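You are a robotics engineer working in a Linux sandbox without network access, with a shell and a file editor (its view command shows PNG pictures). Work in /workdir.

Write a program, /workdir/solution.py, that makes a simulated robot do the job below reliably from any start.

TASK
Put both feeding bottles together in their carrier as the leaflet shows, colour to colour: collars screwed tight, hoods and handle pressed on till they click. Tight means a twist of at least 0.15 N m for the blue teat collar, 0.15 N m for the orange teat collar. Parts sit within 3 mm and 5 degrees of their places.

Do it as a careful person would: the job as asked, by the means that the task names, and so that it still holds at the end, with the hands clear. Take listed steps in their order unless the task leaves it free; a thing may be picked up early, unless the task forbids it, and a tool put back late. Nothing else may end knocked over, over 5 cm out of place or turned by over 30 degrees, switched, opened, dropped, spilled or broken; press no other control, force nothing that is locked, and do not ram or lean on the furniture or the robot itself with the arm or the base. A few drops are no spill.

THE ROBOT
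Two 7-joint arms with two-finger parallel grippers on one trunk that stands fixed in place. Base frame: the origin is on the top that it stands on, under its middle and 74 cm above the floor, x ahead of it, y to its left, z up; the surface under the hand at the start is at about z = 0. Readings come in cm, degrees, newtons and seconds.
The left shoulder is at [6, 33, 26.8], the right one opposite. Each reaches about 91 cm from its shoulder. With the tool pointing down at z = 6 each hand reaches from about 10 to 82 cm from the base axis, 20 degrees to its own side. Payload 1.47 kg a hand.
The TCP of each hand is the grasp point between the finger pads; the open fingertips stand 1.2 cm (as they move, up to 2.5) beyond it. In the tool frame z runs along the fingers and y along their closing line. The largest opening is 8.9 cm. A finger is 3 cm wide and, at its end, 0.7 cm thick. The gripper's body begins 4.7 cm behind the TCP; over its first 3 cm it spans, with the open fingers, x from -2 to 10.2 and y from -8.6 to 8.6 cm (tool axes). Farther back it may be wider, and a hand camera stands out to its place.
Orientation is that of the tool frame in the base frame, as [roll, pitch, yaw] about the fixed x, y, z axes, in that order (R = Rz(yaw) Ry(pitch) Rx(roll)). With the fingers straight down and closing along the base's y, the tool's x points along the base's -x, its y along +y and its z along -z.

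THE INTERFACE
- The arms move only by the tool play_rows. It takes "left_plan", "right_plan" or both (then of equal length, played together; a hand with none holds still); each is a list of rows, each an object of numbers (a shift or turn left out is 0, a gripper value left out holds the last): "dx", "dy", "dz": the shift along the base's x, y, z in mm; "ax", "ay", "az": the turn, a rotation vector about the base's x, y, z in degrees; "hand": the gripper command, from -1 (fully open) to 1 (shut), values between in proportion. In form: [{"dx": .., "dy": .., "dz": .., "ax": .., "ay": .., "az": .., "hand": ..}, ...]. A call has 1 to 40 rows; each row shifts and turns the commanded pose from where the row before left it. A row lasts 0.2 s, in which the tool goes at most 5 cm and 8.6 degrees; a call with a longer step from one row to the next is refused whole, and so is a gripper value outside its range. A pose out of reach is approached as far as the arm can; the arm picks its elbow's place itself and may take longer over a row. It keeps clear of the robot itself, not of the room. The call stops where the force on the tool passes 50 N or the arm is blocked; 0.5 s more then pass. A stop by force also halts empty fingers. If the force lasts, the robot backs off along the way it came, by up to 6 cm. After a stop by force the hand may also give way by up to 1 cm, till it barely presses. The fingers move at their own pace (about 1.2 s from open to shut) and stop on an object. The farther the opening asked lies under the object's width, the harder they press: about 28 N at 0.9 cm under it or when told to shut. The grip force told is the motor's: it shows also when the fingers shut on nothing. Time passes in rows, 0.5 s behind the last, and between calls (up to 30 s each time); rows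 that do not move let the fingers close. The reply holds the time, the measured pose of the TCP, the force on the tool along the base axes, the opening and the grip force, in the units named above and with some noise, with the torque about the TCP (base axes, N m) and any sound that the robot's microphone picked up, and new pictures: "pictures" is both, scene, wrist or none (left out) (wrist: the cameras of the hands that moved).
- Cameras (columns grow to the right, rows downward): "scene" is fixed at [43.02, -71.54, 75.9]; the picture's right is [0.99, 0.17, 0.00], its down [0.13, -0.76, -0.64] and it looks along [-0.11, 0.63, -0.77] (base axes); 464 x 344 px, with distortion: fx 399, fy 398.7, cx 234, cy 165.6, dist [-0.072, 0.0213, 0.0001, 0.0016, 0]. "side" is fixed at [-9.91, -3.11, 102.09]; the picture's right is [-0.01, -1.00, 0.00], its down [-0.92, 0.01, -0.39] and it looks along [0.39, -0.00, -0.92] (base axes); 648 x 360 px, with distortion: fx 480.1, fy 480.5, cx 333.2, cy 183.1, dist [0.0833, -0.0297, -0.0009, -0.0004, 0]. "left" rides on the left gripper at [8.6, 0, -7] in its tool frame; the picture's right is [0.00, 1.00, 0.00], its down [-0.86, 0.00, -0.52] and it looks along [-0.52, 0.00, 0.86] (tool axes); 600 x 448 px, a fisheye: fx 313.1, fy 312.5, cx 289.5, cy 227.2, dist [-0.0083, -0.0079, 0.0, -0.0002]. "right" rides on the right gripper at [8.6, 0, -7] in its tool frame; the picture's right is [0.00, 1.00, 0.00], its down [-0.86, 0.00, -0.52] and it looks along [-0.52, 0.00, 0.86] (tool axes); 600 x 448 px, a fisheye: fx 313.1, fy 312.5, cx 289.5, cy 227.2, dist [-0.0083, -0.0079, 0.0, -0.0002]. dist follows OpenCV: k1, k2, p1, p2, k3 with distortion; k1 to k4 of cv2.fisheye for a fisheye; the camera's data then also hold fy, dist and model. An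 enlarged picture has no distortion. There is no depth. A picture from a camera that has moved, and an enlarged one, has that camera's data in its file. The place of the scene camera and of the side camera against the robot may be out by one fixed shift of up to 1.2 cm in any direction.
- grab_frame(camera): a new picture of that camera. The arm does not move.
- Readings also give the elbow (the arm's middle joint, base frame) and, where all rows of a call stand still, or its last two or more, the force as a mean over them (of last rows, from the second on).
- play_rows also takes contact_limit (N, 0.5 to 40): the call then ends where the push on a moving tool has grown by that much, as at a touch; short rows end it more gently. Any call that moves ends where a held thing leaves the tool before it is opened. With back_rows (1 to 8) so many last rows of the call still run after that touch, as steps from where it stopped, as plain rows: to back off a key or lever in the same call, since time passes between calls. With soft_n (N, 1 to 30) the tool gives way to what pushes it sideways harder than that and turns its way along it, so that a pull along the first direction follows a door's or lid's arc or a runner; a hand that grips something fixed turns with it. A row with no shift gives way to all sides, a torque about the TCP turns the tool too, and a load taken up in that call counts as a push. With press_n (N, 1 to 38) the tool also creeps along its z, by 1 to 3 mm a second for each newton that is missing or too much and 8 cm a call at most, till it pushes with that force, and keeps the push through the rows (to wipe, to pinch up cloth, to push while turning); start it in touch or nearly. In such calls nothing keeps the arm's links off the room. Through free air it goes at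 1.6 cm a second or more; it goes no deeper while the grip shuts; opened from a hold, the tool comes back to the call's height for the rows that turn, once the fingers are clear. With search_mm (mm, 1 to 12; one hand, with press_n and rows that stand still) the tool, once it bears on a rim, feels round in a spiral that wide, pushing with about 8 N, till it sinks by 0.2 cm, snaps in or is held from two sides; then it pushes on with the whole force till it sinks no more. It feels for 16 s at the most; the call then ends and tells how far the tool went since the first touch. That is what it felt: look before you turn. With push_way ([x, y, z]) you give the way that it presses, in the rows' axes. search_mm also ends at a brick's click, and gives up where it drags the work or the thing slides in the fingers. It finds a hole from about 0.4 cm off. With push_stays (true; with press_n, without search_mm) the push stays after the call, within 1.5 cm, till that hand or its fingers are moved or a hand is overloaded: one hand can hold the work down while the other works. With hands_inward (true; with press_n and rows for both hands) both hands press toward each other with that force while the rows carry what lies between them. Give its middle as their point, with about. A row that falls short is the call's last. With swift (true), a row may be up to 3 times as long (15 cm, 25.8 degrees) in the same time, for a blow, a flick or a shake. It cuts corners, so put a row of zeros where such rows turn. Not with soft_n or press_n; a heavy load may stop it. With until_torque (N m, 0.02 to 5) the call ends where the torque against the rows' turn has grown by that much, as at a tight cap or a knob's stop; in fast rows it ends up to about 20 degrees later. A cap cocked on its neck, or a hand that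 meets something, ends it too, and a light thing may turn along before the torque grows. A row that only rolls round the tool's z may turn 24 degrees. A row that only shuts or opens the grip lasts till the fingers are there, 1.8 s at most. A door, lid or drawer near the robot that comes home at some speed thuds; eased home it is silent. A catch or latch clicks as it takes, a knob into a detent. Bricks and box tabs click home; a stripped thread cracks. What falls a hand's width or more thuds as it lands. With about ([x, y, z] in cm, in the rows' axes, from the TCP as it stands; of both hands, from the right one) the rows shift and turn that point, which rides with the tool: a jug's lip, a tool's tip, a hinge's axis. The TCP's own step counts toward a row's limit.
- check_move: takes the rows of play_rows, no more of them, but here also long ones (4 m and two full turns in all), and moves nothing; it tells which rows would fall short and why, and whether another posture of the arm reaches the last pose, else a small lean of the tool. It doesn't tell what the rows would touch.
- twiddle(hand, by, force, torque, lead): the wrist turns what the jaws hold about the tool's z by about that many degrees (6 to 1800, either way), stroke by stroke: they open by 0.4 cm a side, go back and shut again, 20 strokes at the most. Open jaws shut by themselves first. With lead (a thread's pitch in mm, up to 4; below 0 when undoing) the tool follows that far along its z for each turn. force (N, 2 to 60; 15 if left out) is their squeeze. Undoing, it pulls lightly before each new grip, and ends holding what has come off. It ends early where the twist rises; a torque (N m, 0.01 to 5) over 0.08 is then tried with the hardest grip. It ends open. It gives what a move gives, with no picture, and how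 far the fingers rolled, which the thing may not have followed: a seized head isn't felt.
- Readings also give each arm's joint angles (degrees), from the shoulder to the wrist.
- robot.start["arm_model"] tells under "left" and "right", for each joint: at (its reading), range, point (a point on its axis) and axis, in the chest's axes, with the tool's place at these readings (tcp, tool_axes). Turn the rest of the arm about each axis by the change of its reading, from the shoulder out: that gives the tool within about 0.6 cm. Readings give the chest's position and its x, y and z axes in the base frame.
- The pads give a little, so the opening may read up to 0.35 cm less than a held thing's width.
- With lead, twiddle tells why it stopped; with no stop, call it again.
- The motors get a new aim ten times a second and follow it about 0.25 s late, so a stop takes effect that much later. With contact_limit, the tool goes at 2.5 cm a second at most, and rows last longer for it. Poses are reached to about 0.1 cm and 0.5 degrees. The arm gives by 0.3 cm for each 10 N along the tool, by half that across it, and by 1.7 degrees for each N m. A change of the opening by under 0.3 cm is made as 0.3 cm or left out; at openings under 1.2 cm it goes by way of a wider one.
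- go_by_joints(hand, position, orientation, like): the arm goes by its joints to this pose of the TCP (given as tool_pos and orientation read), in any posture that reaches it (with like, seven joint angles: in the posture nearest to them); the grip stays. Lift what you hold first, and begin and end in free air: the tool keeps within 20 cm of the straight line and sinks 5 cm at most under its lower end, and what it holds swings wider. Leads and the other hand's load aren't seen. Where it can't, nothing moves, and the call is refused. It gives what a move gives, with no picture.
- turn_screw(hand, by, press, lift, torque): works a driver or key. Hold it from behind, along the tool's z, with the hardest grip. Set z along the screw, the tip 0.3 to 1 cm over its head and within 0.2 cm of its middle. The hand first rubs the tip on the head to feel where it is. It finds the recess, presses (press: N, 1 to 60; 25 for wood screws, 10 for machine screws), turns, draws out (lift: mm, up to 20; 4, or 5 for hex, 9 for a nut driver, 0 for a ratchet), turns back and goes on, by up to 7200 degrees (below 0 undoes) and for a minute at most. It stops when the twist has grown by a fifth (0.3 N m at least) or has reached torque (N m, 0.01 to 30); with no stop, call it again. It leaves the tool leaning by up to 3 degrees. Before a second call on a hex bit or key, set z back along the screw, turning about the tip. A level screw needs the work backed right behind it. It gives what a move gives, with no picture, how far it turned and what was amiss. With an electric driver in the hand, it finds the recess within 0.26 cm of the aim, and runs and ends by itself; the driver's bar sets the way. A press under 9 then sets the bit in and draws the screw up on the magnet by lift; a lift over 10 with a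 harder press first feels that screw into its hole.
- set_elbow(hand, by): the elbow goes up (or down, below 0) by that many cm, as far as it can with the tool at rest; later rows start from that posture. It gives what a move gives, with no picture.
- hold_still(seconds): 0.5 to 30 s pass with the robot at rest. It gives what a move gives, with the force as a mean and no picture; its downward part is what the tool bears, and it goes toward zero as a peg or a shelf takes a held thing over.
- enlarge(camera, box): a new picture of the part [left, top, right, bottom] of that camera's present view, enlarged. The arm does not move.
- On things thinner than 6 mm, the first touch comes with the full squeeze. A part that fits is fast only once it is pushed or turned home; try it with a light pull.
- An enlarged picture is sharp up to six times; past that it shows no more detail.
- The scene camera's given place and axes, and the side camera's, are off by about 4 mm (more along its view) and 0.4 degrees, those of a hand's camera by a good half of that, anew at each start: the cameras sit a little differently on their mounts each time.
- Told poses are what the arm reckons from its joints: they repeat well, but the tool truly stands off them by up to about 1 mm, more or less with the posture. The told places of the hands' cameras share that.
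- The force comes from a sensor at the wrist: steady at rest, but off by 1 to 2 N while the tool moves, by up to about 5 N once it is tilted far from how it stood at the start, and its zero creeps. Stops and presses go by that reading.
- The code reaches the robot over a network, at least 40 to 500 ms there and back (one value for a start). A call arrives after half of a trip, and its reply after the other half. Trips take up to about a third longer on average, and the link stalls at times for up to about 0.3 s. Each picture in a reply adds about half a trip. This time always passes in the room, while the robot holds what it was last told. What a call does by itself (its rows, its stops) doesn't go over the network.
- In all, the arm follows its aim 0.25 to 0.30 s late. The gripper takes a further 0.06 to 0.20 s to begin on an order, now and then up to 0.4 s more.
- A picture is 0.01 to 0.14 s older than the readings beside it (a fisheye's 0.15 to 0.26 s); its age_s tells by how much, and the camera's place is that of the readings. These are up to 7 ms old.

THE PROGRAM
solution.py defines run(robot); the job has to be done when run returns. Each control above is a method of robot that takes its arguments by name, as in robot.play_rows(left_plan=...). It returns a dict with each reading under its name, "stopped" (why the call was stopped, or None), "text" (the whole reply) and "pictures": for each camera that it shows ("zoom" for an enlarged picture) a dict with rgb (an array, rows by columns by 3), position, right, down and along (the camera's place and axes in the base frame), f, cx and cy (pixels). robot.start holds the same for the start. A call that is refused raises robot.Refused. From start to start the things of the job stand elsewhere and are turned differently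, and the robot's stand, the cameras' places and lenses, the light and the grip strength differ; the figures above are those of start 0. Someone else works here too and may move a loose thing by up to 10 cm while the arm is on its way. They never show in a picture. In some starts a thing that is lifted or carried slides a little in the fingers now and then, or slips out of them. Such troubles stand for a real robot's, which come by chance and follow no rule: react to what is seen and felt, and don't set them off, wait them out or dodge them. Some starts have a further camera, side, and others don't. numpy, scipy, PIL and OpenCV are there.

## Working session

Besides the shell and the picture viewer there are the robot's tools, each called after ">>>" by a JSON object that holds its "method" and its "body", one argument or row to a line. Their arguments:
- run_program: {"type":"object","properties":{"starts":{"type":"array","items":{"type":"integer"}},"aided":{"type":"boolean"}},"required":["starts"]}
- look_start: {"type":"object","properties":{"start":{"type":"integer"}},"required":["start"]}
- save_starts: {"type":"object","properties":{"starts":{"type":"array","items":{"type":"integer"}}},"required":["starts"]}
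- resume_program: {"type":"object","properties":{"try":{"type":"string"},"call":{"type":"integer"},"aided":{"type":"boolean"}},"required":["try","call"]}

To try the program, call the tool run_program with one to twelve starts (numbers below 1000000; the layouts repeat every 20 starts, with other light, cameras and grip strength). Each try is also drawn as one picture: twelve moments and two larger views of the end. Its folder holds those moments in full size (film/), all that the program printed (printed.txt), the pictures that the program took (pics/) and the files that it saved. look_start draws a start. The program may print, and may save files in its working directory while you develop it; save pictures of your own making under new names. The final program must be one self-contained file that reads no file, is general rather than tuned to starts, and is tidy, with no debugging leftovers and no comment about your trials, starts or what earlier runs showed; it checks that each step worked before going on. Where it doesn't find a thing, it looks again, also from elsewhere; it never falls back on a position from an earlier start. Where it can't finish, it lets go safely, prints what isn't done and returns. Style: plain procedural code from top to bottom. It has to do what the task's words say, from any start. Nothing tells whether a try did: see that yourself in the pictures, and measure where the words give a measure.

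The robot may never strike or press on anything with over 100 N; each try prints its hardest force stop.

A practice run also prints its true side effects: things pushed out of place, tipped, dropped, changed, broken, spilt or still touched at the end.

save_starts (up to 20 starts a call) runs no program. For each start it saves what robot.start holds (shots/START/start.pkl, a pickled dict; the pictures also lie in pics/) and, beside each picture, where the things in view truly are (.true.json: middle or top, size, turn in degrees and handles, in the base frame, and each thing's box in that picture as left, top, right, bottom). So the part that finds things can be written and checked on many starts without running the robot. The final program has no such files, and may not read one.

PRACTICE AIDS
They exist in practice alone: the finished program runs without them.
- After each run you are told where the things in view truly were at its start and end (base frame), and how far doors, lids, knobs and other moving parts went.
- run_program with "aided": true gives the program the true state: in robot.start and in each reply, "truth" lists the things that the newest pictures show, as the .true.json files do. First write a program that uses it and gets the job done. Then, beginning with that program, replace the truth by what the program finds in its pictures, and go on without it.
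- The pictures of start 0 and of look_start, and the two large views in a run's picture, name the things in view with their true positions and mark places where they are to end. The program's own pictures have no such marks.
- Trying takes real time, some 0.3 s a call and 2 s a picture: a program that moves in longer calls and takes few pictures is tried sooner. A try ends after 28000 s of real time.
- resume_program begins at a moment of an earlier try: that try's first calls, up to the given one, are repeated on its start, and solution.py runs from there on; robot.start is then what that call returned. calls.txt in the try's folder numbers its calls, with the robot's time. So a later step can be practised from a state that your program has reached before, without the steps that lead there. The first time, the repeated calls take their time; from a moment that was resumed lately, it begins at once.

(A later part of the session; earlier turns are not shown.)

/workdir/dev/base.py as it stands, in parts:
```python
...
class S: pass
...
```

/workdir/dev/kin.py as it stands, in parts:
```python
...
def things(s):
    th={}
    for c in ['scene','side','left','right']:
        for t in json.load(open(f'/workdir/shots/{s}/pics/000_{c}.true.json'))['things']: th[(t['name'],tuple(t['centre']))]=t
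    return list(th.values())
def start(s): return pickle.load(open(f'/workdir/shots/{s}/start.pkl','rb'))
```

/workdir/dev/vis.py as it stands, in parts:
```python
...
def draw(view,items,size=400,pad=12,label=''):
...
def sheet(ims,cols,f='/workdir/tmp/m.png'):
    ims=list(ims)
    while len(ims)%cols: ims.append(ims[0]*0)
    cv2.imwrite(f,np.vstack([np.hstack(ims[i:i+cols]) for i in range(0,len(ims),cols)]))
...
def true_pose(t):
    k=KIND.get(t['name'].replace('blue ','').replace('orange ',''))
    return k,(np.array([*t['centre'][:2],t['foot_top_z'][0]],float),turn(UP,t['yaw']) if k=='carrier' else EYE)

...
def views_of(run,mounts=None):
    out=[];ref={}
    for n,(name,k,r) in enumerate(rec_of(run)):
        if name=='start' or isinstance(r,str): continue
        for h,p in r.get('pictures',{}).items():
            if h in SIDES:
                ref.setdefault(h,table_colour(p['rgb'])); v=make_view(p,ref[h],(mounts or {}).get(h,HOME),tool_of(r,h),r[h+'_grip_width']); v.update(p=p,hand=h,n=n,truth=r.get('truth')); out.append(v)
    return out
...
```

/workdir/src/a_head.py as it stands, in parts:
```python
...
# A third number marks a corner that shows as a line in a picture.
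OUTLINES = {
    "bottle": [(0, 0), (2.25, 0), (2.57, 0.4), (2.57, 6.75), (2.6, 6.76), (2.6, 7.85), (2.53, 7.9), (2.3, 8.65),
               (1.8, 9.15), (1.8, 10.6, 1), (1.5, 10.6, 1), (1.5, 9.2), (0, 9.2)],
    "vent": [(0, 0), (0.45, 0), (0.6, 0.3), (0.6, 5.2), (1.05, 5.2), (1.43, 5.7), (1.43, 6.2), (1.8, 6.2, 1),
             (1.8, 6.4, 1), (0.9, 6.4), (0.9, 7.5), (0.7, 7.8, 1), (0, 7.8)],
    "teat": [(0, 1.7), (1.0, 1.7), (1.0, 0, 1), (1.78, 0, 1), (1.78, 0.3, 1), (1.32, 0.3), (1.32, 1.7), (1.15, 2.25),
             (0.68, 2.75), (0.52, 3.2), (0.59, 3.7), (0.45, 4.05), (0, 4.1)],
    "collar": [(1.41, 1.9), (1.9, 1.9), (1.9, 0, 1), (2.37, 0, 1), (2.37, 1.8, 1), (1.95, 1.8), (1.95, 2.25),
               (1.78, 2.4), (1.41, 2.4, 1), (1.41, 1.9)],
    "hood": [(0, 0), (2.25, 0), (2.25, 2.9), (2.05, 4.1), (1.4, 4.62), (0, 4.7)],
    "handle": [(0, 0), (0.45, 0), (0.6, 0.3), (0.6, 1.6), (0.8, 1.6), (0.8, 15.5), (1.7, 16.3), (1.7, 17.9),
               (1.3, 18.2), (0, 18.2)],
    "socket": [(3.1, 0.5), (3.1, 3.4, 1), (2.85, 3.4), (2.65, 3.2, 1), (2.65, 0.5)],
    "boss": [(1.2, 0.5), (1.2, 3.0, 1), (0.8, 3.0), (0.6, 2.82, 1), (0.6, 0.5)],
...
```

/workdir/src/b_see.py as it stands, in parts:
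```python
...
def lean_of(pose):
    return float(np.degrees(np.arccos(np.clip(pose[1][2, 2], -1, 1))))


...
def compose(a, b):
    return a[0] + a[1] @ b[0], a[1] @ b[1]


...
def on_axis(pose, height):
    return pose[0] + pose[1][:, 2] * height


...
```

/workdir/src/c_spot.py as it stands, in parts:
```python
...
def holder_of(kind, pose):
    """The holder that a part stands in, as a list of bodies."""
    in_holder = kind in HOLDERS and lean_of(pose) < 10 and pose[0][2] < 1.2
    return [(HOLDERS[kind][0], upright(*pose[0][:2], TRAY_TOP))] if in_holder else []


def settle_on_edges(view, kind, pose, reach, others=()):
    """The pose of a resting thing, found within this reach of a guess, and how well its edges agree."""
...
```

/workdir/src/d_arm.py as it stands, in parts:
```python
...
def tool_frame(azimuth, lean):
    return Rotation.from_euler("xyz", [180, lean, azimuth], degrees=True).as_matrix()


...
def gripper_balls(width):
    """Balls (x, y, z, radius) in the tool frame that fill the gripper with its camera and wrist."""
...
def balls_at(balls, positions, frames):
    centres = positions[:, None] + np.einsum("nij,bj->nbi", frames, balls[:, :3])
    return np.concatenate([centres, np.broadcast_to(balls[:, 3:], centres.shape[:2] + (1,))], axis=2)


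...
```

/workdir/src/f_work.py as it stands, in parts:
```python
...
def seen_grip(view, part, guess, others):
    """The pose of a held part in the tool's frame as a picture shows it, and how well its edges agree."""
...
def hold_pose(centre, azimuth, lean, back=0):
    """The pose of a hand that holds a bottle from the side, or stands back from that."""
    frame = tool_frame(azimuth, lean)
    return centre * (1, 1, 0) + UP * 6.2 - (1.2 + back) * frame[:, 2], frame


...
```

```bash
cd /workdir && python3 - <<'E'
s=open('src/a_head.py').read()
a=s.index('OUTLINES = {'); b=s.index('    "socket":')
s=s[:a]+'''OUTLINES = {
    "bottle": [(0, 0), (2.27, 0), (2.58, 0.4), (2.58, 6.75), (2.62, 6.76), (2.62, 7.87), (2.55, 7.9), (2.3, 8.65),
               (1.83, 9.15), (1.83, 10.6, 1), (1.5, 10.6, 1), (1.5, 9.2), (0, 9.2)],
    "vent": [(0, 0), (0.45, 0), (0.6, 0.3), (0.6, 5.2), (1.07, 5.2), (1.44, 5.7), (1.44, 6.2), (1.8, 6.2, 1),
             (1.8, 6.4, 1), (0.9, 6.4), (0.9, 7.5), (0.7, 7.8, 1), (0, 7.8)],
    "teat": [(0, 1.7), (1.0, 1.7), (1.0, 0, 1), (1.8, 0, 1), (1.8, 0.3, 1), (1.35, 0.3), (1.35, 1.7), (1.12, 2.22),
             (0.66, 2.73), (0.52, 3.2), (0.59, 3.7), (0.45, 4.05), (0, 4.1)],
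    "collar": [(1.41, 1.9), (1.9, 1.9), (1.9, 0, 1), (2.38, 0, 1), (2.38, 1.8, 1), (1.95, 1.8), (1.95, 2.25),
               (1.8, 2.4), (1.41, 2.4, 1), (1.41, 1.9)],
    "hood": [(0, 0), (2.26, 0), (2.26, 2.9), (2.05, 4.1), (1.4, 4.62), (0, 4.7)],
    "handle": [(0, 0), (0.45, 0), (0.6, 0.3), (0.6, 1.6), (0.8, 1.6), (0.8, 15.6), (1.7, 16.4, 1), (1.7, 17.8, 1),
               (1.3, 18.2, 1), (0, 18.2)],
'''+s[b:]
open('src/a_head.py','w').write(s)
E
python3 - <<'E'
import sys; sys.path.insert(0,'/workdir/dev')
from vis import *
m=pickle.load(open('tmp/m0r.pkl','rb'))
V={v['n']:v for v in views_of('014_start0',{'right':m})}
ims=[]
for n in (290,293,296):
    v=V[n]; k,p=true_pose([t for t in v['truth'] if 'handle' in t['name']][0]); print(p[0])
    q,s=settle_on_edges(v,k,p,1.3); print(n,q[0]-p[0],s); ims.append(draw(v,[(k,q,holder_of(k,q))],560))
for n in (299,304,309):
    v=V[n]; g=(np.array([0.2,0,18.5]),np.diag([1.,-1,-1]))
    q,s=seen_grip(v,SimpleNamespace(kind='handle'),g,[]); w=compose(v['tool'],q); print(n,w[0],on_axis(w,9.1),lean_of(w),s,[t['centre'] for t in v['truth'] if 'handle' in t['name']]); ims.append(draw(v,[('handle',w,[])],560))
sheet(ims,3)
E
```

```text
[ 39.2 -45.7   0.6]
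290 [ 0.05 -0.03  0.  ] 0.9490196078431372
[ 39.2 -45.7   0.6]
293 [ 0.04 -0.02  0.  ] 0.9647435897435898
[ 39.2 -45.7   0.6]
296 [0.06 0.03 0.  ] 0.9190140845070423
299 [27.68 -0.75  5.58] [27.66 -0.7  14.68] 0.334352743981379 0.903114186851211 [[27.6, -0.6, 14.7]]
304 [27.77  0.67  5.42] [27.64  0.38 14.52] 1.96007057278001 0.8538205980066446 [[27.6, 0.4, 14.5]]
309 [27.95 -0.12  5.35] [27.93 -0.11 14.45] 0.1893249347933768 0.7231833910034602 [[27.9, -0.1, 14.5]]
```

View /workdir/tmp/m.png

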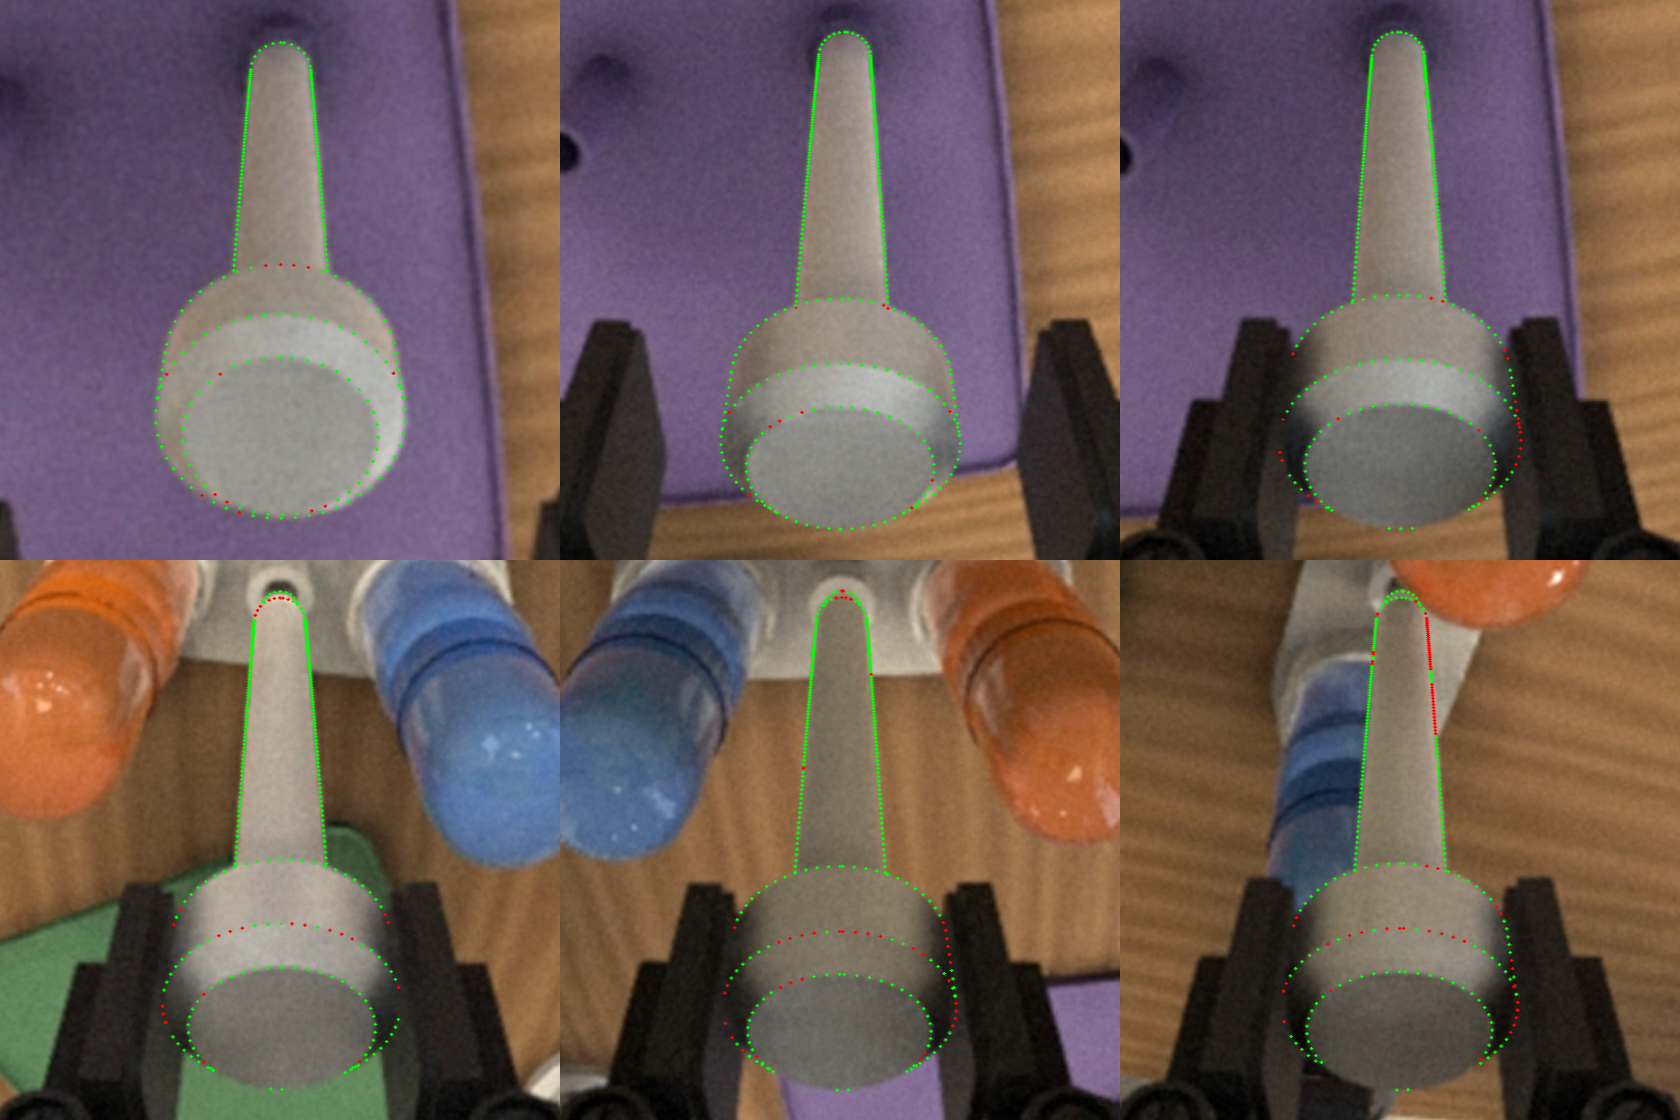

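```bash
cd /workdir && cat > dev/sec.sh <<'E'
#!/bin/bash
# sec.sh run pattern nlines [occurrence]
n=$(grep -n -- "$2" /workdir/runs/$1/log.txt | sed -n "${4:-1}p" | cut -d: -f1); tail -n +$n /workdir/runs/$1/log.txt | head -$3 | sed -e "s/ J\[\([^]]*\), \([-0-9]*\)\]/ J7=\2/" -e 's/STOP stopped in row \([0-9]*\) ([a-z ]*): the \([a-z]*\).*/STOP\1 \2/' -e "s/'//g" -e 's/, /,/g' | cut -c1-${5:-170}
E
chmod +x dev/sec.sh; dev/sec.sh 014_start0 'run_down' 75
```

```text
>> run_down(right blue collar)
  #136 t320 r n39  p[21.61,0.4,19.97] o[0.2,-160.0] F[-0.2,-0.3,-0.2] Tz-0.01 w6.48/0 J7=-145  
  #137 t321 r n1 {pictures: wrist} p[21.62,0.41,19.98] o[0.2,-160.0] F[-0.2,-0.2,-0.2] Tz0.00 w6.48/0 J7=-145  
 = locate_carrier() -> True
 = locate_stack(blue) -> 0.87
  #138 t322 r n2  p[21.49,0.52,19.21] o[-0.1,-159.8] F[-0.3,-0.1,-0.1] Tz0.00 w6.48/0 J7=-145  
  #139 t326 r n16 {contact_limit: 6} p[21.53,0.53,13.32] o[-0.1,-159.8] F[0.0,-0.1,-0.3] Tz0.00 w6.48/0 J7=-143  
  #140 t328 r n2  p[21.54,0.53,13.34] o[-0.1,-159.8] F[-0.1,-0.2,-0.1] Tz0.00 w4.73/27 J7=-143  
  #141 t334 r n22 {press_n: 6} p[21.57,0.6,13.01] o[0.0,-103.0] F[-1.1,-2.2,6.7] Tz0.01 w4.73/27 J7=133  
  #142 t336 r n2  p[21.57,0.6,13.02] o[0.0,-102.9] F[-0.3,-0.3,-0.1] Tz-0.01 w6.43/0 J7=133  
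  #143 t337 r n2  p[21.56,0.54,13.95] o[0.0,-102.9] F[-0.1,-0.4,-0.4] Tz-0.01 w6.43/0 J7=134  
  #144 t340 r n14  p[21.54,0.46,13.94] o[-0.1,-168.9] F[-0.1,-0.4,-0.4] Tz0.00 w6.43/0 J7=-132  
  #145 t342 r n4 {contact_limit: 6} p[21.51,0.58,13.02] o[-0.1,-169.0] F[0.0,-0.2,-0.4] Tz0.00 w6.43/0 J7=-131  
  #146 t344 r n2  p[21.51,0.58,13.04] o[0.0,-169.0] F[0.0,-0.2,-0.1] Tz0.00 w4.75/27 J7=-131  
  #147 t349 r n21 {press_n: 6} p[21.55,0.58,12.73] o[-0.1,-100.9] F[-0.6,-1.6,4.7] Tz0.01 w4.75/27 J7=142  
  #148 t351 r n2  p[21.57,0.57,12.74] o[-0.1,-100.8] F[-0.0,-0.2,-0.2] Tz-0.01 w6.43/0 J7=142  
  #149 t352 r n2  p[21.47,0.51,13.72] o[-0.1,-100.8] F[0.0,0.2,-0.4] Tz-0.01 w6.43/0 J7=141  
  #150 t356 r n15  p[21.49,0.56,13.74] o[-0.1,-158.8] F[-0.1,-0.2,-0.2] Tz0.00 w6.43/0 J7=-140  
  #151 t358 r n4 {contact_limit: 6} p[21.59,0.42,12.69] o[-0.1,-159.0] F[-0.2,-0.3,-0.1] Tz-0.01 w6.43/0 J7=-140  
  #152 t360 r n2  p[21.6,0.48,12.73] o[-0.1,-159.0] F[-0.1,-0.1,-0.1] Tz0.00 w4.73/28 J7=-139  
  #153 t365 r n21 {press_n: 6} p[21.64,0.53,12.69] o[-0.1,-98.6] F[-0.4,-0.7,6.7] Tz0.01 w4.73/28 J7=147  
  #154 t367 r n2  p[21.63,0.52,12.7] o[-0.2,-98.6] F[-0.0,-0.3,-0.3] Tz0.00 w6.43/0 J7=147  
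  #155 t368 r n2  p[21.59,0.46,13.6] o[-0.2,-98.6] F[-0.2,-0.2,-0.6] Tz-0.01 w6.43/0 J7=146  
  #156 t370 r n3  p[21.59,0.42,19.57] o[-0.1,-98.6] F[-0.1,-0.1,-0.6] Tz-0.01 w6.43/0 J7=144  
>> tighten(blue collar)
 = choose_hold(blue) -> ((left,260,-68,-60.00),5.55)
>> take_hold(left blue 260 -68)
  #157 t374 r n17  p[32.98,-45.96,31.97] o[0.1,-15.0] F[-0.4,-0.3,-0.1] Tz-0.01 w6.43/0 J7=3  
  #158 t377 l go_by_joints n0  p[22.84,7.98,29.28] o[-68.2,-99.7] F[-1.6,-2.1,1.5] Tz0.18 w4.20/0 J7=-108  
  #159 t379 l n2  p[22.85,7.99,29.29] o[-68.2,-99.7] F[-1.6,-2.1,1.4] Tz0.18 w7.61/0 J7=-108  
  #160 t382 l n7  p[22.86,7.95,9.14] o[-68.1,-100.0] F[-1.5,-1.8,1.9] Tz0.17 w7.61/0 J7=-164  
  #161 t383 l n1 {pictures: wrist} p[22.85,7.95,9.17] o[-68.0,-99.9] F[-1.5,-1.9,1.9] Tz0.17 w7.61/0 J7=-164  
 = locate_carrier() -> True
 = locate_stack(blue) -> 0.70
  #162 t385 l n3  p[22.49,5.87,8.35] o[-67.9,-100.9] F[-1.6,-2.0,1.6] Tz0.18 w7.61/0 J7=-166  
  #163 t388 l n13 {contact_limit: 7} p[21.83,1.81,6.69] o[-68.0,-99.6] F[-1.5,-1.9,1.6] Tz0.16 w7.61/0 J7=-170  
  #164 t391 l n2  p[21.8,1.83,6.7] o[-68.0,-99.2] F[-1.4,-2.0,1.9] Tz0.15 w5.11/27 J7=-170  
<< take_hold(left blue 260 -68) -> True
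>> twist_tight(right left blue collar -60.00)
  #165 t395 r n17  p[21.54,0.7,20.98] o[-0.1,-60.0] F[-0.2,-0.1,-0.2] Tz0.00 w6.43/0 J7=110  
  #166 t396 r n1 {pictures: wrist} p[21.58,0.68,21.01] o[-0.1,-60.0] F[-0.2,-0.1,-0.3] Tz0.00 w6.43/0 J7=110  
 = locate_carrier() -> True
 = locate_stack(blue) -> 0.70
  #167 t398 r n2  p[21.6,0.6,20.24] o[-0.1,-59.9] F[-0.3,-0.1,-0.3] Tz-0.01 w6.43/0 J7=110  
  #168 t402 r n20 {contact_limit: 6} p[21.62,0.58,12.55] o[-0.1,-59.9] F[0.0,-0.2,-0.4] Tz-0.01 w6.43/0 J7=113  
  #169 t404 r n2  p[21.61,0.57,12.56] o[-0.1,-60.0] F[-0.3,-0.3,-0.0] Tz0.00 w4.75/27 J7=113  
  #170 t405 r n26 {until_torque: 0.12} p[21.58,0.58,12.55] o[-0.1,-60.4] F[-1.3,-0.9,1.1] Tz-0.10 w4.75/28 J7=114 STOP2 torque
  #171 t407 r n3  p[21.57,0.58,12.56] o[-0.1,-61.2] F[-0.6,-0.4,0.3] Tz0.16 w4.75/27 J7=115  
  #172 t408 r n3  p[21.54,0.6,12.57] o[-0.1,-62.0] F[-0.6,-0.7,0.1] Tz0.40 w4.75/27 J7=115  
  #173 t410 r n2  p[21.55,0.6,12.56] o[-0.1,-62.5] F[-0.2,-0.4,-0.3] Tz0.00 w6.48/0 J7=116  
  #174 t412 r n4  p[21.6,0.53,22.54] o[-0.1,-62.5] F[-0.2,-0.1,-0.4] Tz-0.01 w6.48/0 J7=112  
<< twist_tight(right left blue collar -60.00) -> 0.41
  #175 t416 r n17  p[32.92,-45.97,31.94] o[0.1,-15.3] F[-0.3,-0.6,-0.4] Tz-0.01 w6.48/0 J7=3  
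  #176 t418 l n2  p[21.78,1.83,6.66] o[-68.0,-99.5] F[-1.6,-2.1,1.8] Tz0.16 w7.63/0 J7=-170  
  #177 t419 l n5  p[22.89,8.24,9.31] o[-68.0,-99.4] F[-1.3,-2.3,1.8] Tz0.13 w7.63/0 J7=-163  
  #178 t422 l n7  p[22.9,8.25,27.34] o[-68.0,-99.5] F[-1.7,-2.2,1.3] Tz0.19 w7.63/0 J7=-113  
>> fit_part(orange collar)
>> fetch(orange collar)
 = choose_grasp(orange collar) -> (left,270,15)
  #179 t426 l n15  p[27.07,18.78,7.76] o[15.0,-90.2] F[0.3,0.4,-0.3] Tz0.02 w7.13/0 J7=-61  
  #180 t427 l n1 {pictures: wrist} p[27.08,18.8,7.77] o[15.0,-90.2] F[0.3,0.4,-0.3] Tz0.02 w7.13/0 J7=-61  
 = locate_part(orange collar) -> True
  #181 t428 l n2  p[26.66,18.62,6.61] o[15.1,-90.0] F[-0.2,-0.1,-0.4] Tz0.00 w7.13/0 J7=-59  
  #182 t431 l n9 {contact_limit: 5} p[26.73,18.67,3.39] o[15.1,-90.0] F[-0.2,0.2,-0.1] Tz0.00 w7.13/0 J7=-53  
  #183 t432 l n1 {pictures: wrist} p[26.74,18.67,3.4] o[15.0,-90.0] F[-0.2,0.2,-0.2] Tz0.00 w7.13/0 J7=-53  
 = locate_part(orange collar) -> True
  #184 t434 l n2  p[26.74,18.67,3.4] o[15.0,-90.0] F[-0.2,0.2,-0.1] Tz0.00 w4.75/24 J7=-53  
  #185 t435 l n1 {pictures: wrist} p[26.74,18.67,3.4] o[15.0,-90.0] F[-0.2,0.2,-0.1] Tz0.00 w4.75/24 J7=-53  
  #186 t437 l n4  p[26.78,18.68,5.43] o[15.0,-90.0] F[-0.3,0.1,-0.5] Tz-0.01 w4.75/24 J7=-57  
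<< fetch(orange collar) -> left
>> put_in(left orange collar)
>> aim(left orange collar)
 = choose_placing(left orange collar) -> 270.00
  #187 t441 l n13  p[32.68,-0.96,20.56] o[14.9,-89.7] F[-0.3,-0.1,-0.9] Tz-0.01 w4.75/24 J7=-21  
  #188 t442 l n1 {pictures: wrist} p[32.67,-0.95,20.57] o[15.0,-89.8] F[-0.2,-0.0,-0.7] Tz0.01 w4.75/24 J7=-21  
```

```bash
cd /workdir && sed -n '167,171p' runs/014_start0/calls.txt | cut -c1-150; cat > dev/t9.py <<'E'
def run(robot):
    S.robot=robot; S.r=robot.start
    def rel():
        t=robot.grab_frame(camera='right')['truth']; y={x['name']:x['yaw'] for x in t}
        return y.get('blue teat collar'),y.get('blue feeding bottle')
    def st(a,n=3):
        T=[]
        r=robot.play_rows(right_plan=[{'az':a},{},{}]); T.append(r['right_torque'][2])
        for i in range(n):
            r=robot.hold_still(seconds=0.5); T.append(r['right_torque'][2])
        lt=np.array(r['left_torque'])+np.cross((np.array(r['left_tool_pos'])-r['right_tool_pos'])/100,r['left_ft_force'])
        print(a,r['right_orientation'][2],T,'L %.2f'%lt[2],r['left_orientation'][2],rel(),r.get('heard',''))
    st(0)
    for i in range(7): st(-1,2)
    robot.play_rows(right_plan=[{'hand':-0.4},{}]); print('open',rel()); robot.play_rows(right_plan=[{'hand':1},{}])
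    st(0)
    for i in range(8): st(1,2)
E
cat dev/base.py dev/t9.py > solution.py
```

```text
167 397.6 s play_rows
168 402.5 s play_rows
169 404.3 s play_rows
170 405.4 s play_rows
171 406.8 s play_rows
```

>>> {"method": "resume_program", "body": {
  "try": "014_start0",
  "call": 169,
  "aided": true
}}

```text
start 0: the program ran to its end; ended at 487 s after 73 calls; force stops 0; side effects: feed blue is still touched; feed blue collar is still touched; picture: runs/015_start0/film.png
truly, at the start (base frame, cm): bottle carrier middle [27.1, -0.2, 1.7], turned -7.0 degrees; blue feeding bottle middle [34.4, 38.5, 5.7], turned -66.0 degrees; vent tube middle [38.5, 31.6, 4.6], turned 114.0 degrees; teat middle [34.4, 21.1, 2.5], turned 114.0 degrees; orange feeding bottle middle [31.3, -44.6, 5.7], turned -95.0 degrees; vent tube middle [40.0, -37.3, 4.6], turned 85.0 degrees; teat middle [32.7, -28.6, 2.5], turned 85.0 degrees; blue teat collar middle [23.5, -42.9, 1.6], turned 85.0 degrees; blue bottle hood middle [21.1, 31.6, 2.7], turned 114.0 degrees; orange teat collar middle [26.7, 18.7, 1.6], turned 114.0 degrees; orange bottle hood middle [24.7, -28.9, 2.7], turned 85.0 degrees; carrier handle middle [39.3, -45.8, 9.7], turned 85.0 degrees; bottle leaflet middle [60.8, -11.7, 13.3], turned -89.0 degrees; green drying tray middle [31.2, 28.4, 3.0], turned -66.0 degrees; purple drying tray middle [32.0, -36.6, 3.0], turned -95.0 degrees
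truly, at the end (base frame, cm): bottle carrier middle [27.1, -0.1, 1.7], turned -7.0 degrees; blue feeding bottle middle [21.6, 0.6, 5.8], turned -41.0 degrees; vent tube middle [21.7, 0.5, 8.8], turned -152.0 degrees; teat middle [21.6, 0.6, 13.4], turned 167.0 degrees; orange feeding bottle middle [32.8, -0.8, 5.8], turned 12.0 degrees; vent tube middle [32.8, -0.7, 8.8], turned 129.0 degrees; teat middle [32.8, -0.7, 13.4], turned 82.0 degrees; blue teat collar middle [21.6, 0.6, 11.1], turned -142.0 degrees; blue bottle hood middle [21.1, 31.5, 2.7], turned 114.0 degrees; orange teat collar middle [26.7, 18.7, 1.6], turned 114.0 degrees; orange bottle hood middle [24.6, -28.9, 2.7], turned 85.0 degrees; carrier handle middle [39.2, -45.7, 9.7], turned 85.0 degrees; green drying tray middle [31.2, 28.4, 3.0], turned -66.0 degrees; purple drying tray middle [32.0, -36.5, 3.0], turned -95.0 degrees; bottle leaflet middle [60.8, -11.7, 13.3], turned -89.0 degrees
0 -60.0 [-0.05, -0.02, 0.01, -0.06] L 0.18 -99.3 (-149.0, -41.0) 
-1 -60.8 [0.21, 0.14, 0.09] L 0.06 -99.5 (-149.0, -41.0) 
-1 -61.6 [0.25, 0.22, 0.22] L -0.09 -99.7 (-150.0, -41.0) 
-1 -62.7 [0.36, 0.33, 0.28] L -0.12 -99.8 (-150.0, -42.0) 
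-1 -63.8 [0.35, 0.3, 0.29] L -0.10 -99.8 (-150.0, -42.0) 
-1 -64.5 [0.34, 0.25, 0.24] L -0.06 -99.8 (-150.0, -42.0) 
-1 -65.7 [0.27, 0.24, 0.23] L -0.04 -99.7 (-150.0, -42.0) 
-1 -66.7 [0.23, 0.19, 0.13] L 0.07 -99.6 (-150.0, -41.0) 
open (-149.0, -41.0)
0 -67.5 [-0.12, -0.15, -0.13, -0.14] L 0.31 -99.1 (-149.0, -41.0) 
1 -66.5 [-0.37, -0.31, -0.24] L 0.38 -98.9 (-148.0, -41.0) 
1 -65.5 [-0.39, -0.28, -0.21] L 0.40 -98.9 (-147.0, -41.0) 
1 -64.5 [-0.32, -0.23, -0.14] L 0.34 -98.9 (-147.0, -41.0) 
1 -63.6 [-0.37, -0.23, -0.24] L 0.42 -98.9 (-146.0, -41.0) 
1 -62.3 [-0.37, -0.27, -0.15] L 0.35 -99.0 (-145.0, -41.0) 
1 -61.5 [-0.31, -0.23, -0.12] L 0.32 -99.0 (-144.0, -41.0) 
1 -60.3 [-0.42, -0.2, -0.19] L 0.36 -99.0 (-143.0, -41.0) 
1 -59.4 [-0.28, -0.2, -0.18] L 0.35 -99.1 (-142.0, -41.0)
```

```bash
cd /workdir && cat > dev/t9.py <<'E'
def run(robot):
    S.robot=robot; S.r=robot.start
    def rel():
        t=robot.grab_frame(camera='right')['truth']; y={x['name']:x['yaw'] for x in t}
        return y.get('blue teat collar'),y.get('blue feeding bottle')
    def st(a,k=1,n=1):
        T=[]
        r=robot.play_rows(right_plan=[{'az':a}]*k); T.append(r['right_torque'][2]); h=r.get('heard','')
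        for i in range(n):
            r=robot.hold_still(seconds=0.5); T.append(r['right_torque'][2])
        print(a*k,r['right_orientation'][2],T,rel(),h)
    st(0)
    print('undo first')
    for i in range(4): st(1.5,2)
    for i in range(2): st(3,4)
    print('forward')
    for i in range(2): st(-3,4)
    for i in range(10): st(-1.5,2)
    print('undo')
    for i in range(6): st(1.5,2)
    for i in range(4): st(3,4)
E
cat dev/base.py dev/t9.py > solution.py
```

```text
(no output)
```

>>> {"method": "resume_program", "body": {
  "try": "014_start0",
  "call": 169,
  "aided": true
}}

```text
start 0: the program ran to its end; ended at 493 s after 87 calls; force stops 0; side effects: feed blue is still touched; feed blue collar is still touched; picture: runs/016_start0/film.png
truly, at the start (base frame, cm): bottle carrier middle [27.1, -0.2, 1.7], turned -7.0 degrees; blue feeding bottle middle [34.4, 38.5, 5.7], turned -66.0 degrees; vent tube middle [38.5, 31.6, 4.6], turned 114.0 degrees; teat middle [34.4, 21.1, 2.5], turned 114.0 degrees; orange feeding bottle middle [31.3, -44.6, 5.7], turned -95.0 degrees; vent tube middle [40.0, -37.3, 4.6], turned 85.0 degrees; teat middle [32.7, -28.6, 2.5], turned 85.0 degrees; blue teat collar middle [23.5, -42.9, 1.6], turned 85.0 degrees; blue bottle hood middle [21.1, 31.6, 2.7], turned 114.0 degrees; orange teat collar middle [26.7, 18.7, 1.6], turned 114.0 degrees; orange bottle hood middle [24.7, -28.9, 2.7], turned 85.0 degrees; carrier handle middle [39.3, -45.8, 9.7], turned 85.0 degrees; bottle leaflet middle [60.8, -11.7, 13.3], turned -89.0 degrees; green drying tray middle [31.2, 28.4, 3.0], turned -66.0 degrees; purple drying tray middle [32.0, -36.6, 3.0], turned -95.0 degrees
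truly, at the end (base frame, cm): bottle carrier middle [27.1, 0.0, 1.7], turned -8.0 degrees; blue feeding bottle middle [21.3, 0.8, 5.9], turned -41.0 degrees; teat middle [20.8, 0.9, 13.5], turned 163.0 degrees; orange feeding bottle middle [32.7, -0.8, 5.8], turned 11.0 degrees; vent tube middle [32.7, -0.7, 8.8], turned 128.0 degrees; teat middle [32.8, -0.7, 13.4], turned 82.0 degrees; blue teat collar middle [20.9, 0.9, 11.3], turned -116.0 degrees; blue bottle hood middle [21.1, 31.5, 2.7], turned 114.0 degrees; orange teat collar middle [26.7, 18.7, 1.6], turned 114.0 degrees; orange bottle hood middle [24.6, -28.9, 2.7], turned 85.0 degrees; carrier handle middle [39.2, -45.7, 9.7], turned 85.0 degrees; green drying tray middle [31.2, 28.4, 3.0], turned -66.0 degrees; bottle leaflet middle [60.8, -11.7, 13.3], turned -89.0 degrees; purple drying tray middle [32.0, -36.5, 3.0], turned -95.0 degrees
0 -60.0 [-0.03, 0.01] (-149.0, -41.0) 
undo first
3.0 -57.1 [-0.45, 0.0] (-149.0, -41.0) 
3.0 -54.2 [-0.24, 0.04] (-150.0, -42.0) 
3.0 -51.6 [-0.37, -0.37] (-151.0, -42.0) 
3.0 -49.2 [-0.64, -0.74] (-150.0, -41.0) 
12 -38.3 [-1.14, -1.08] (-146.0, -40.0) 
12 -26.6 [-1.12, -1.07] (-144.0, -40.0) 
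forward
-12 -36.4 [-0.06, -0.08] (-149.0, -43.0) 
-12 -48.4 [0.19, 0.02] (-150.0, -44.0) 
-3.0 -51.2 [0.17, -0.14] (-152.0, -44.0) 
-3.0 -53.8 [0.31, 0.18] (-154.0, -45.0) 
-3.0 -56.2 [0.56, 0.44] (-156.0, -46.0) 
-3.0 -58.7 [0.73, 0.47] (-158.0, -46.0) 
-3.0 -61.9 [0.55, 0.41] (-159.0, -46.0) 
-3.0 -65.6 [0.48, 0.39] (-159.0, -46.0) 
-3.0 -68.3 [0.45, 0.42] (-159.0, -46.0) 
-3.0 -71.5 [0.37, 0.34] (-159.0, -46.0) 
-3.0 -74.4 [0.29, 0.24] (-158.0, -45.0) 
-3.0 -77.9 [0.15, 0.15] (-158.0, -45.0) 
undo
3.0 -76.3 [-0.65, -0.49] (-156.0, -44.0) 
3.0 -73.2 [-0.66, -0.61] (-155.0, -43.0) 
3.0 -70.1 [-0.57, -0.47] (-154.0, -43.0) 
3.0 -67.1 [-0.53, -0.45] (-154.0, -43.0) 
3.0 -64.0 [-0.47, -0.42] (-154.0, -43.0) 
3.0 -60.6 [-0.34, -0.3] (-153.0, -43.0) 
12 -49.5 [-0.96, -0.62] (-152.0, -42.0) 
12 -38.0 [-0.98, -0.96] (-140.0, -42.0) 
12 -26.8 [-1.29, -1.28] (-127.0, -41.0) 
12 -15.5 [-1.49, -1.49] (-116.0, -41.0)
```

```bash
cd /workdir && ls runs/016_start0/film runs/016_start0/pics | tail -30 | tr '\n' ' '; python3 - <<'E'
import sys; sys.path.insert(0,'/workdir/dev')
from vis import *
def gap(a,b):
    return (np.linalg.norm(a[:,None,:3]-b[:,:3],axis=2)-a[:,None,3]-b[:,3]).min()
c=np.array([21.6,0.58,0])
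for lean in (-68,-72,-75,-78,-80,-84):
    for back in (0,0.4):
        H=hold_pose(c,260,lean,back); hb=balls_at(gripper_balls(5.1),H[0][None],H[1][None])[0]
        print(lean,back,[round(float(gap(hb,balls_at(gripper_balls(6.4),np.array([[21.6,.58,12.55]]),tool_frame(az,0)[None])[0])),1) for az in (-40,-50,-60,-70,-80,-90,-100)],'floor %.1f'%(hb[:,2]-hb[:,3]).min())
E
```

```text
256_right.json 256_right.png 259_right.json 259_right.png 262_right.json 262_right.png 265_right.json 265_right.png 268_right.json 268_right.png 271_right.json 271_right.png 274_right.json 274_right.png 278_right.json 278_right.png 281_right.json 281_right.png 284_right.json 284_right.png 287_right.json 287_right.png 290_right.json 290_right.png 293_right.json 293_right.png 296_right.json 296_right.png 299_right.json 299_right.png -68 0 [-1.3, -0.8, -0.3, -0.0, 0.2, 0.5, 0.7] floor 4.5
-68 0.4 [-1.0, -0.5, -0.1, 0.2, 0.5, 0.8, 1.0] floor 4.7
-72 0 [-0.5, 0.0, 0.5, 0.9, 1.2, 1.4, 1.6] floor 4.5
-72 0.4 [-0.2, 0.2, 0.7, 1.2, 1.4, 1.7, 1.9] floor 4.6
-75 0 [0.1, 0.6, 1.0, 1.5, 1.9, 2.1, 2.1] floor 4.5
-75 0.4 [0.2, 0.8, 1.2, 1.7, 2.0, 2.0, 2.1] floor 4.6
-78 0 [0.3, 1.1, 1.6, 2.1, 2.2, 2.2, 2.2] floor 4.5
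-78 0.4 [0.4, 1.4, 1.8, 2.1, 2.1, 2.1, 2.3] floor 4.6
-80 0 [0.4, 1.3, 2.0, 2.2, 2.3, 2.2, 2.3] floor 4.3
-80 0.4 [0.6, 1.6, 2.2, 2.2, 2.2, 2.2, 2.3] floor 4.3
-84 0 [0.9, 1.8, 2.4, 2.4, 2.4, 2.4, 2.5] floor 3.5
-84 0.4 [1.1, 2.1, 2.3, 2.3, 2.3, 2.4, 2.5] floor 3.6
```

View /workdir/runs/016_start0/film.png

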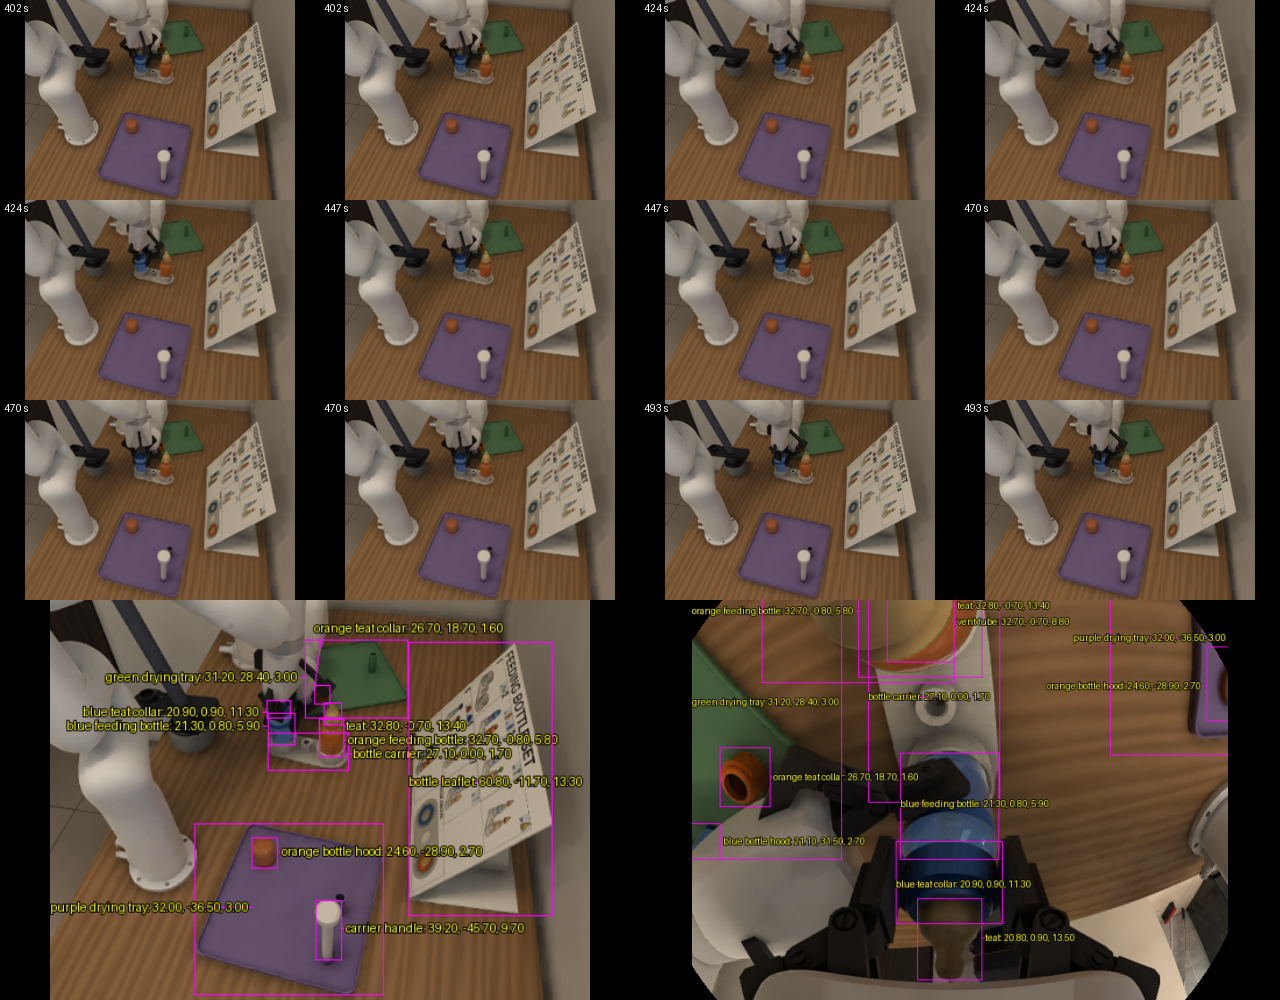

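```bash
cd /workdir && python3 - <<'E'
import sys; sys.path.insert(0,'/workdir/dev')
from vis import *
import kin
st=kin.start(0); print(st['arm_model']['left']['range'],st['arm_model']['right']['range'])
for s in range(20):
    t=[t for t in kin.things(s)+kin.things(s+20) if t['name']=='bottle carrier'][0]
    tr=[x['centre'][:2] for x in kin.things(s) if 'tray' in x['name']]
    print(s,t['centre'][:2],t['yaw'],tr)
E
dev/sec.sh 014_start0 'twist_tight(right left orange' 16; dev/sec.sh 014_start1 '>> twist_tight' 16;  dev/sec.sh 014_start1 '>> twist_tight' 16 2
```

```text
[[-175.0, 175.0], [-116.0, 118.0], [-175.0, 175.0], [-3.0, 181.0], [-175.0, 175.0], [-95.0, 178.0], [-175.0, 175.0]] [[-175.0, 175.0], [-116.0, 118.0], [-175.0, 175.0], [-3.0, 181.0], [-175.0, 175.0], [-95.0, 178.0], [-175.0, 175.0]]
0 [27.1, -0.2] -7.0 [[31.2, 28.4], [32.0, -36.6]]
1 [32.2, 2.7] 56.0 [[32.6, 40.7], [35.4, -27.4]]
2 [38.8, -2.6] -22.0 [[32.0, 31.5], [34.9, -30.5]]
3 [32.4, 13.3] -4.0 [[34.0, 46.6], [33.0, -20.9]]
4 [24.5, 5.6] 125.0 [[29.9, 34.1]]
5 [38.7, -7.9] -29.0 [[33.7, -36.0], [35.9, 30.0]]
6 [31.7, 2.6] -22.0 [[33.0, 31.1], [31.8, -25.8]]
7 [27.7, 1.2] 86.0 [[29.9, 41.6], [28.1, -24.7]]
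8 [27.8, 9.7] 95.0 [[34.9, 39.0], [34.2, -23.4]]
9 [28.9, 6.8] 139.0 [[28.2, 35.0], [28.8, -32.6]]
10 [30.4, -2.4] -37.0 [[34.7, 31.0], [32.8, -29.4]]
11 [33.6, 2.4] 95.0 [[32.8, 33.8], [32.9, -31.4]]
12 [35.3, 19.7] 178.0 [[31.4, 40.0], [33.3, -24.3]]
13 [23.6, 3.0] -166.0 [[29.3, 31.3], [30.4, -31.6]]
14 [35.9, -2.3] -159.0 [[32.4, 35.8], [33.5, -30.2]]
15 [22.6, -7.0] -22.0 [[27.9, 19.3], [28.9, -41.2]]
16 [29.7, -3.8] 8.0 [[32.6, 27.2], [35.1, -37.7]]
17 [26.7, -4.3] -23.0 [[33.3, 30.6], [33.4, -32.9]]
18 [27.7, 0.6] -33.0 [[31.4, 38.2], [34.5, -28.7]]
19 [35.5, -2.8] -161.0 [[34.1, 37.0], [31.9, -29.1]]
>> twist_tight(right left orange collar -70.00)
  #224 t556 r n16  p[33.01,-0.76,20.93] o[-0.2,-70.2] F[-0.2,0.1,-0.1] Tz-0.01 w6.48/0 J7=115  
  #225 t557 r n1 {pictures: wrist} p[33.01,-0.81,20.93] o[-0.2,-70.2] F[-0.2,-0.2,-0.1] Tz0.00 w6.48/0 J7=115  
 = locate_carrier() -> True
 = locate_stack(orange) -> 0.70
  #226 t559 r n2  p[33.18,-1.0,20.23] o[0.2,-69.6] F[-0.3,-0.3,-0.3] Tz0.00 w6.48/0 J7=114  
  #227 t564 r n20 {contact_limit: 6} p[33.12,-0.97,12.65] o[-0.1,-70.2] F[-0.4,-0.3,-0.3] Tz0.00 w6.48/0 J7=119  
  #228 t565 r n2  p[33.11,-0.97,12.66] o[0.0,-70.2] F[-0.3,-0.4,0.0] Tz0.03 w4.75/27 J7=119  
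  #229 t567 r n26 {until_torque: 0.12} p[33.08,-0.96,12.66] o[-0.1,-70.6] F[0.0,-0.1,-0.3] Tz-0.05 w4.75/28 J7=119 STOP2 torque
  #230 t568 r n3  p[33.07,-0.95,12.66] o[-0.1,-71.1] F[-0.5,-0.5,0.1] Tz0.30 w4.75/28 J7=120  
  #231 t570 r n3  p[33.04,-0.94,12.65] o[-0.1,-72.0] F[-0.5,-0.8,0.0] Tz0.50 w4.75/27 J7=121  
  #232 t571 r n2  p[33.08,-0.95,12.66] o[-0.1,-72.8] F[-0.3,-0.4,-0.2] Tz0.00 w6.48/0 J7=122  
  #233 t573 r n4  p[33.08,-0.97,22.59] o[-0.1,-72.9] F[-0.1,-0.3,-0.4] Tz-0.01 w6.48/0 J7=117  
<< twist_tight(right left orange collar -70.00) -> 0.50
  #234 t577 r n16  p[33.02,-45.98,32.02] o[0.1,-15.0] F[-0.5,-0.6,-0.3] Tz0.00 w6.48/0 J7=1  
  #235 t579 l n2  p[33.51,0.31,6.55] o[-75.0,-110.2] F[-1.5,-2.3,1.4] Tz0.09 w7.63/0 J7=-163  
>> twist_tight(right left blue collar -70.00)
  #165 t385 r n20  p[35.71,7.51,20.97] o[0.0,-70.1] F[-0.4,0.2,0.5] Tz0.02 w6.40/0 J7=128  
  #166 t386 r n1 {pictures: wrist} p[35.73,7.47,20.97] o[0.0,-70.1] F[-0.3,0.1,0.4] Tz0.01 w6.40/0 J7=128  
 = locate_carrier() -> True
 = locate_stack(blue) -> 0.73
  #167 t387 r n2  p[35.66,7.38,20.18] o[0.0,-70.1] F[-0.4,0.4,0.2] Tz0.02 w6.40/0 J7=128  
  #168 t392 r n20 {contact_limit: 6} p[35.69,7.37,12.77] o[0.0,-70.1] F[-0.3,0.1,0.5] Tz0.02 w6.40/0 J7=133  
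  #169 t394 r n2  p[35.71,7.38,12.8] o[0.0,-70.1] F[-0.2,0.1,0.6] Tz0.12 w4.72/27 J7=133  
  #170 t395 r n26 {until_torque: 0.12} p[35.67,7.39,12.8] o[0.0,-70.4] F[0.0,0.3,0.1] Tz0.01 w4.72/27 J7=133 STOP3 torque
  #171 t396 r n3  p[35.59,7.4,12.79] o[-0.1,-71.1] F[-0.5,-0.3,0.7] Tz0.36 w4.72/28 J7=134  
  #172 t398 r n3  p[35.63,7.42,12.79] o[-0.1,-71.7] F[-1.2,-0.4,0.8] Tz0.57 w4.72/27 J7=135  
  #173 t399 r n2  p[35.67,7.39,12.79] o[-0.1,-73.0] F[-0.6,0.1,0.4] Tz0.02 w6.44/0 J7=136  
  #174 t401 r n4  p[35.63,7.4,22.78] o[-0.1,-72.9] F[-0.1,0.2,0.4] Tz0.03 w6.44/0 J7=130  
<< twist_tight(right left blue collar -70.00) -> 0.55
  #175 t406 r n20  p[33.03,-45.98,32.04] o[0.1,-15.0] F[-0.8,-0.1,0.3] Tz0.02 w6.44/0 J7=-4  
  #176 t408 l n2  p[36.1,8.54,6.5] o[-74.8,-110.6] F[0.1,0.8,0.4] Tz0.01 w7.64/0 J7=-163  
>> twist_tight(left right orange collar -180.00)
  #223 t523 l n27  p[29.25,-1.68,21.12] o[0.2,180.0] F[0.2,0.1,0.3] Tz-0.01 w6.40/0 J7=-135  
  #224 t524 l n1 {pictures: wrist} p[29.25,-1.67,21.12] o[0.2,-179.9] F[0.2,0.4,0.4] Tz-0.01 w6.40/0 J7=-135  
 = locate_carrier() -> True
 = locate_stack(orange) -> 0.75
  #225 t526 l n2  p[29.19,-1.56,20.21] o[0.2,180.0] F[0.1,0.5,0.6] Tz-0.01 w6.40/0 J7=-135  
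  #226 t531 l n20 {contact_limit: 6} p[29.24,-1.51,12.6] o[-0.4,-179.9] F[0.0,0.5,0.5] Tz0.00 w6.40/0 J7=-127  
  #227 t532 l n2  p[29.24,-1.52,12.61] o[-0.3,-179.9] F[0.0,0.4,0.6] Tz0.09 w4.72/27 J7=-127  
  #228 t534 l n26 {until_torque: 0.12} p[29.24,-1.51,12.6] o[-0.4,179.7] F[-0.1,0.6,0.6] Tz-0.04 w4.72/27 J7=-127 STOP2 torque
  #229 t535 l n3  p[29.25,-1.49,12.6] o[-0.4,179.2] F[0.2,0.2,0.8] Tz0.14 w4.72/27 J7=-128  
  #230 t536 l n3  p[29.25,-1.49,12.6] o[-0.4,178.4] F[0.2,0.1,0.6] Tz0.36 w4.72/27 J7=-129  
  #231 t538 l n3  p[29.24,-1.48,12.6] o[-0.5,177.2] F[0.2,-0.1,0.5] Tz0.44 w4.76/28 J7=-130  
  #232 t539 l n2  p[29.24,-1.48,12.6] o[-0.5,176.1] F[0.0,0.2,0.4] Tz0.01 w6.44/0 J7=-131  
  #233 t541 l n4  p[29.24,-1.48,22.57] o[-0.5,176.2] F[0.0,0.5,0.4] Tz-0.01 w6.44/0 J7=-139  
<< twist_tight(left right orange collar -180.00) -> 0.44
  #234 t547 l n28  p[33.01,45.96,32.07] o[0.2,15.1] F[-0.0,0.5,0.4] Tz-0.01 w6.44/0 J7=-28  
```

```bash
cd /workdir && cat > dev/t9.py <<'E'
def run(robot):
    S.robot=robot; S.r=robot.start
    def rel():
        t=robot.grab_frame(camera='right')['truth']; y={x['name']:x['yaw'] for x in t}
        return y.get('blue teat collar')-y.get('blue feeding bottle'),y.get('blue feeding bottle')
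    def st(a,k=1):
        r=robot.play_rows(right_plan=[{'az':a}]*k+[{},{}]); T=[r['right_torque'][2]]; h=r.get('heard','')
        r=robot.hold_still(seconds=0.5); T.append(r['right_torque'][2])
        print(r['right_orientation'][2],T,rel(),h,end=' | ')
    def regrip(az):
        r=robot.play_rows(right_plan=[{'hand':-0.4},{}]); d=az-r['right_orientation'][2]
        robot.play_rows(right_plan=[{'az':d/3}]*3+[{},{}]); robot.play_rows(right_plan=[{'hand':1},{}]); print('\nregrip'); st(0)
    regrip(-115)
    print('undo first')
    for i in range(14): st(1.5,2 if i>3 else 1)
    regrip(-76); print('forward')
    for i in range(20): st(-1.5,2)
E
cat dev/base.py dev/t9.py > solution.py
```

```text
(no output)
```

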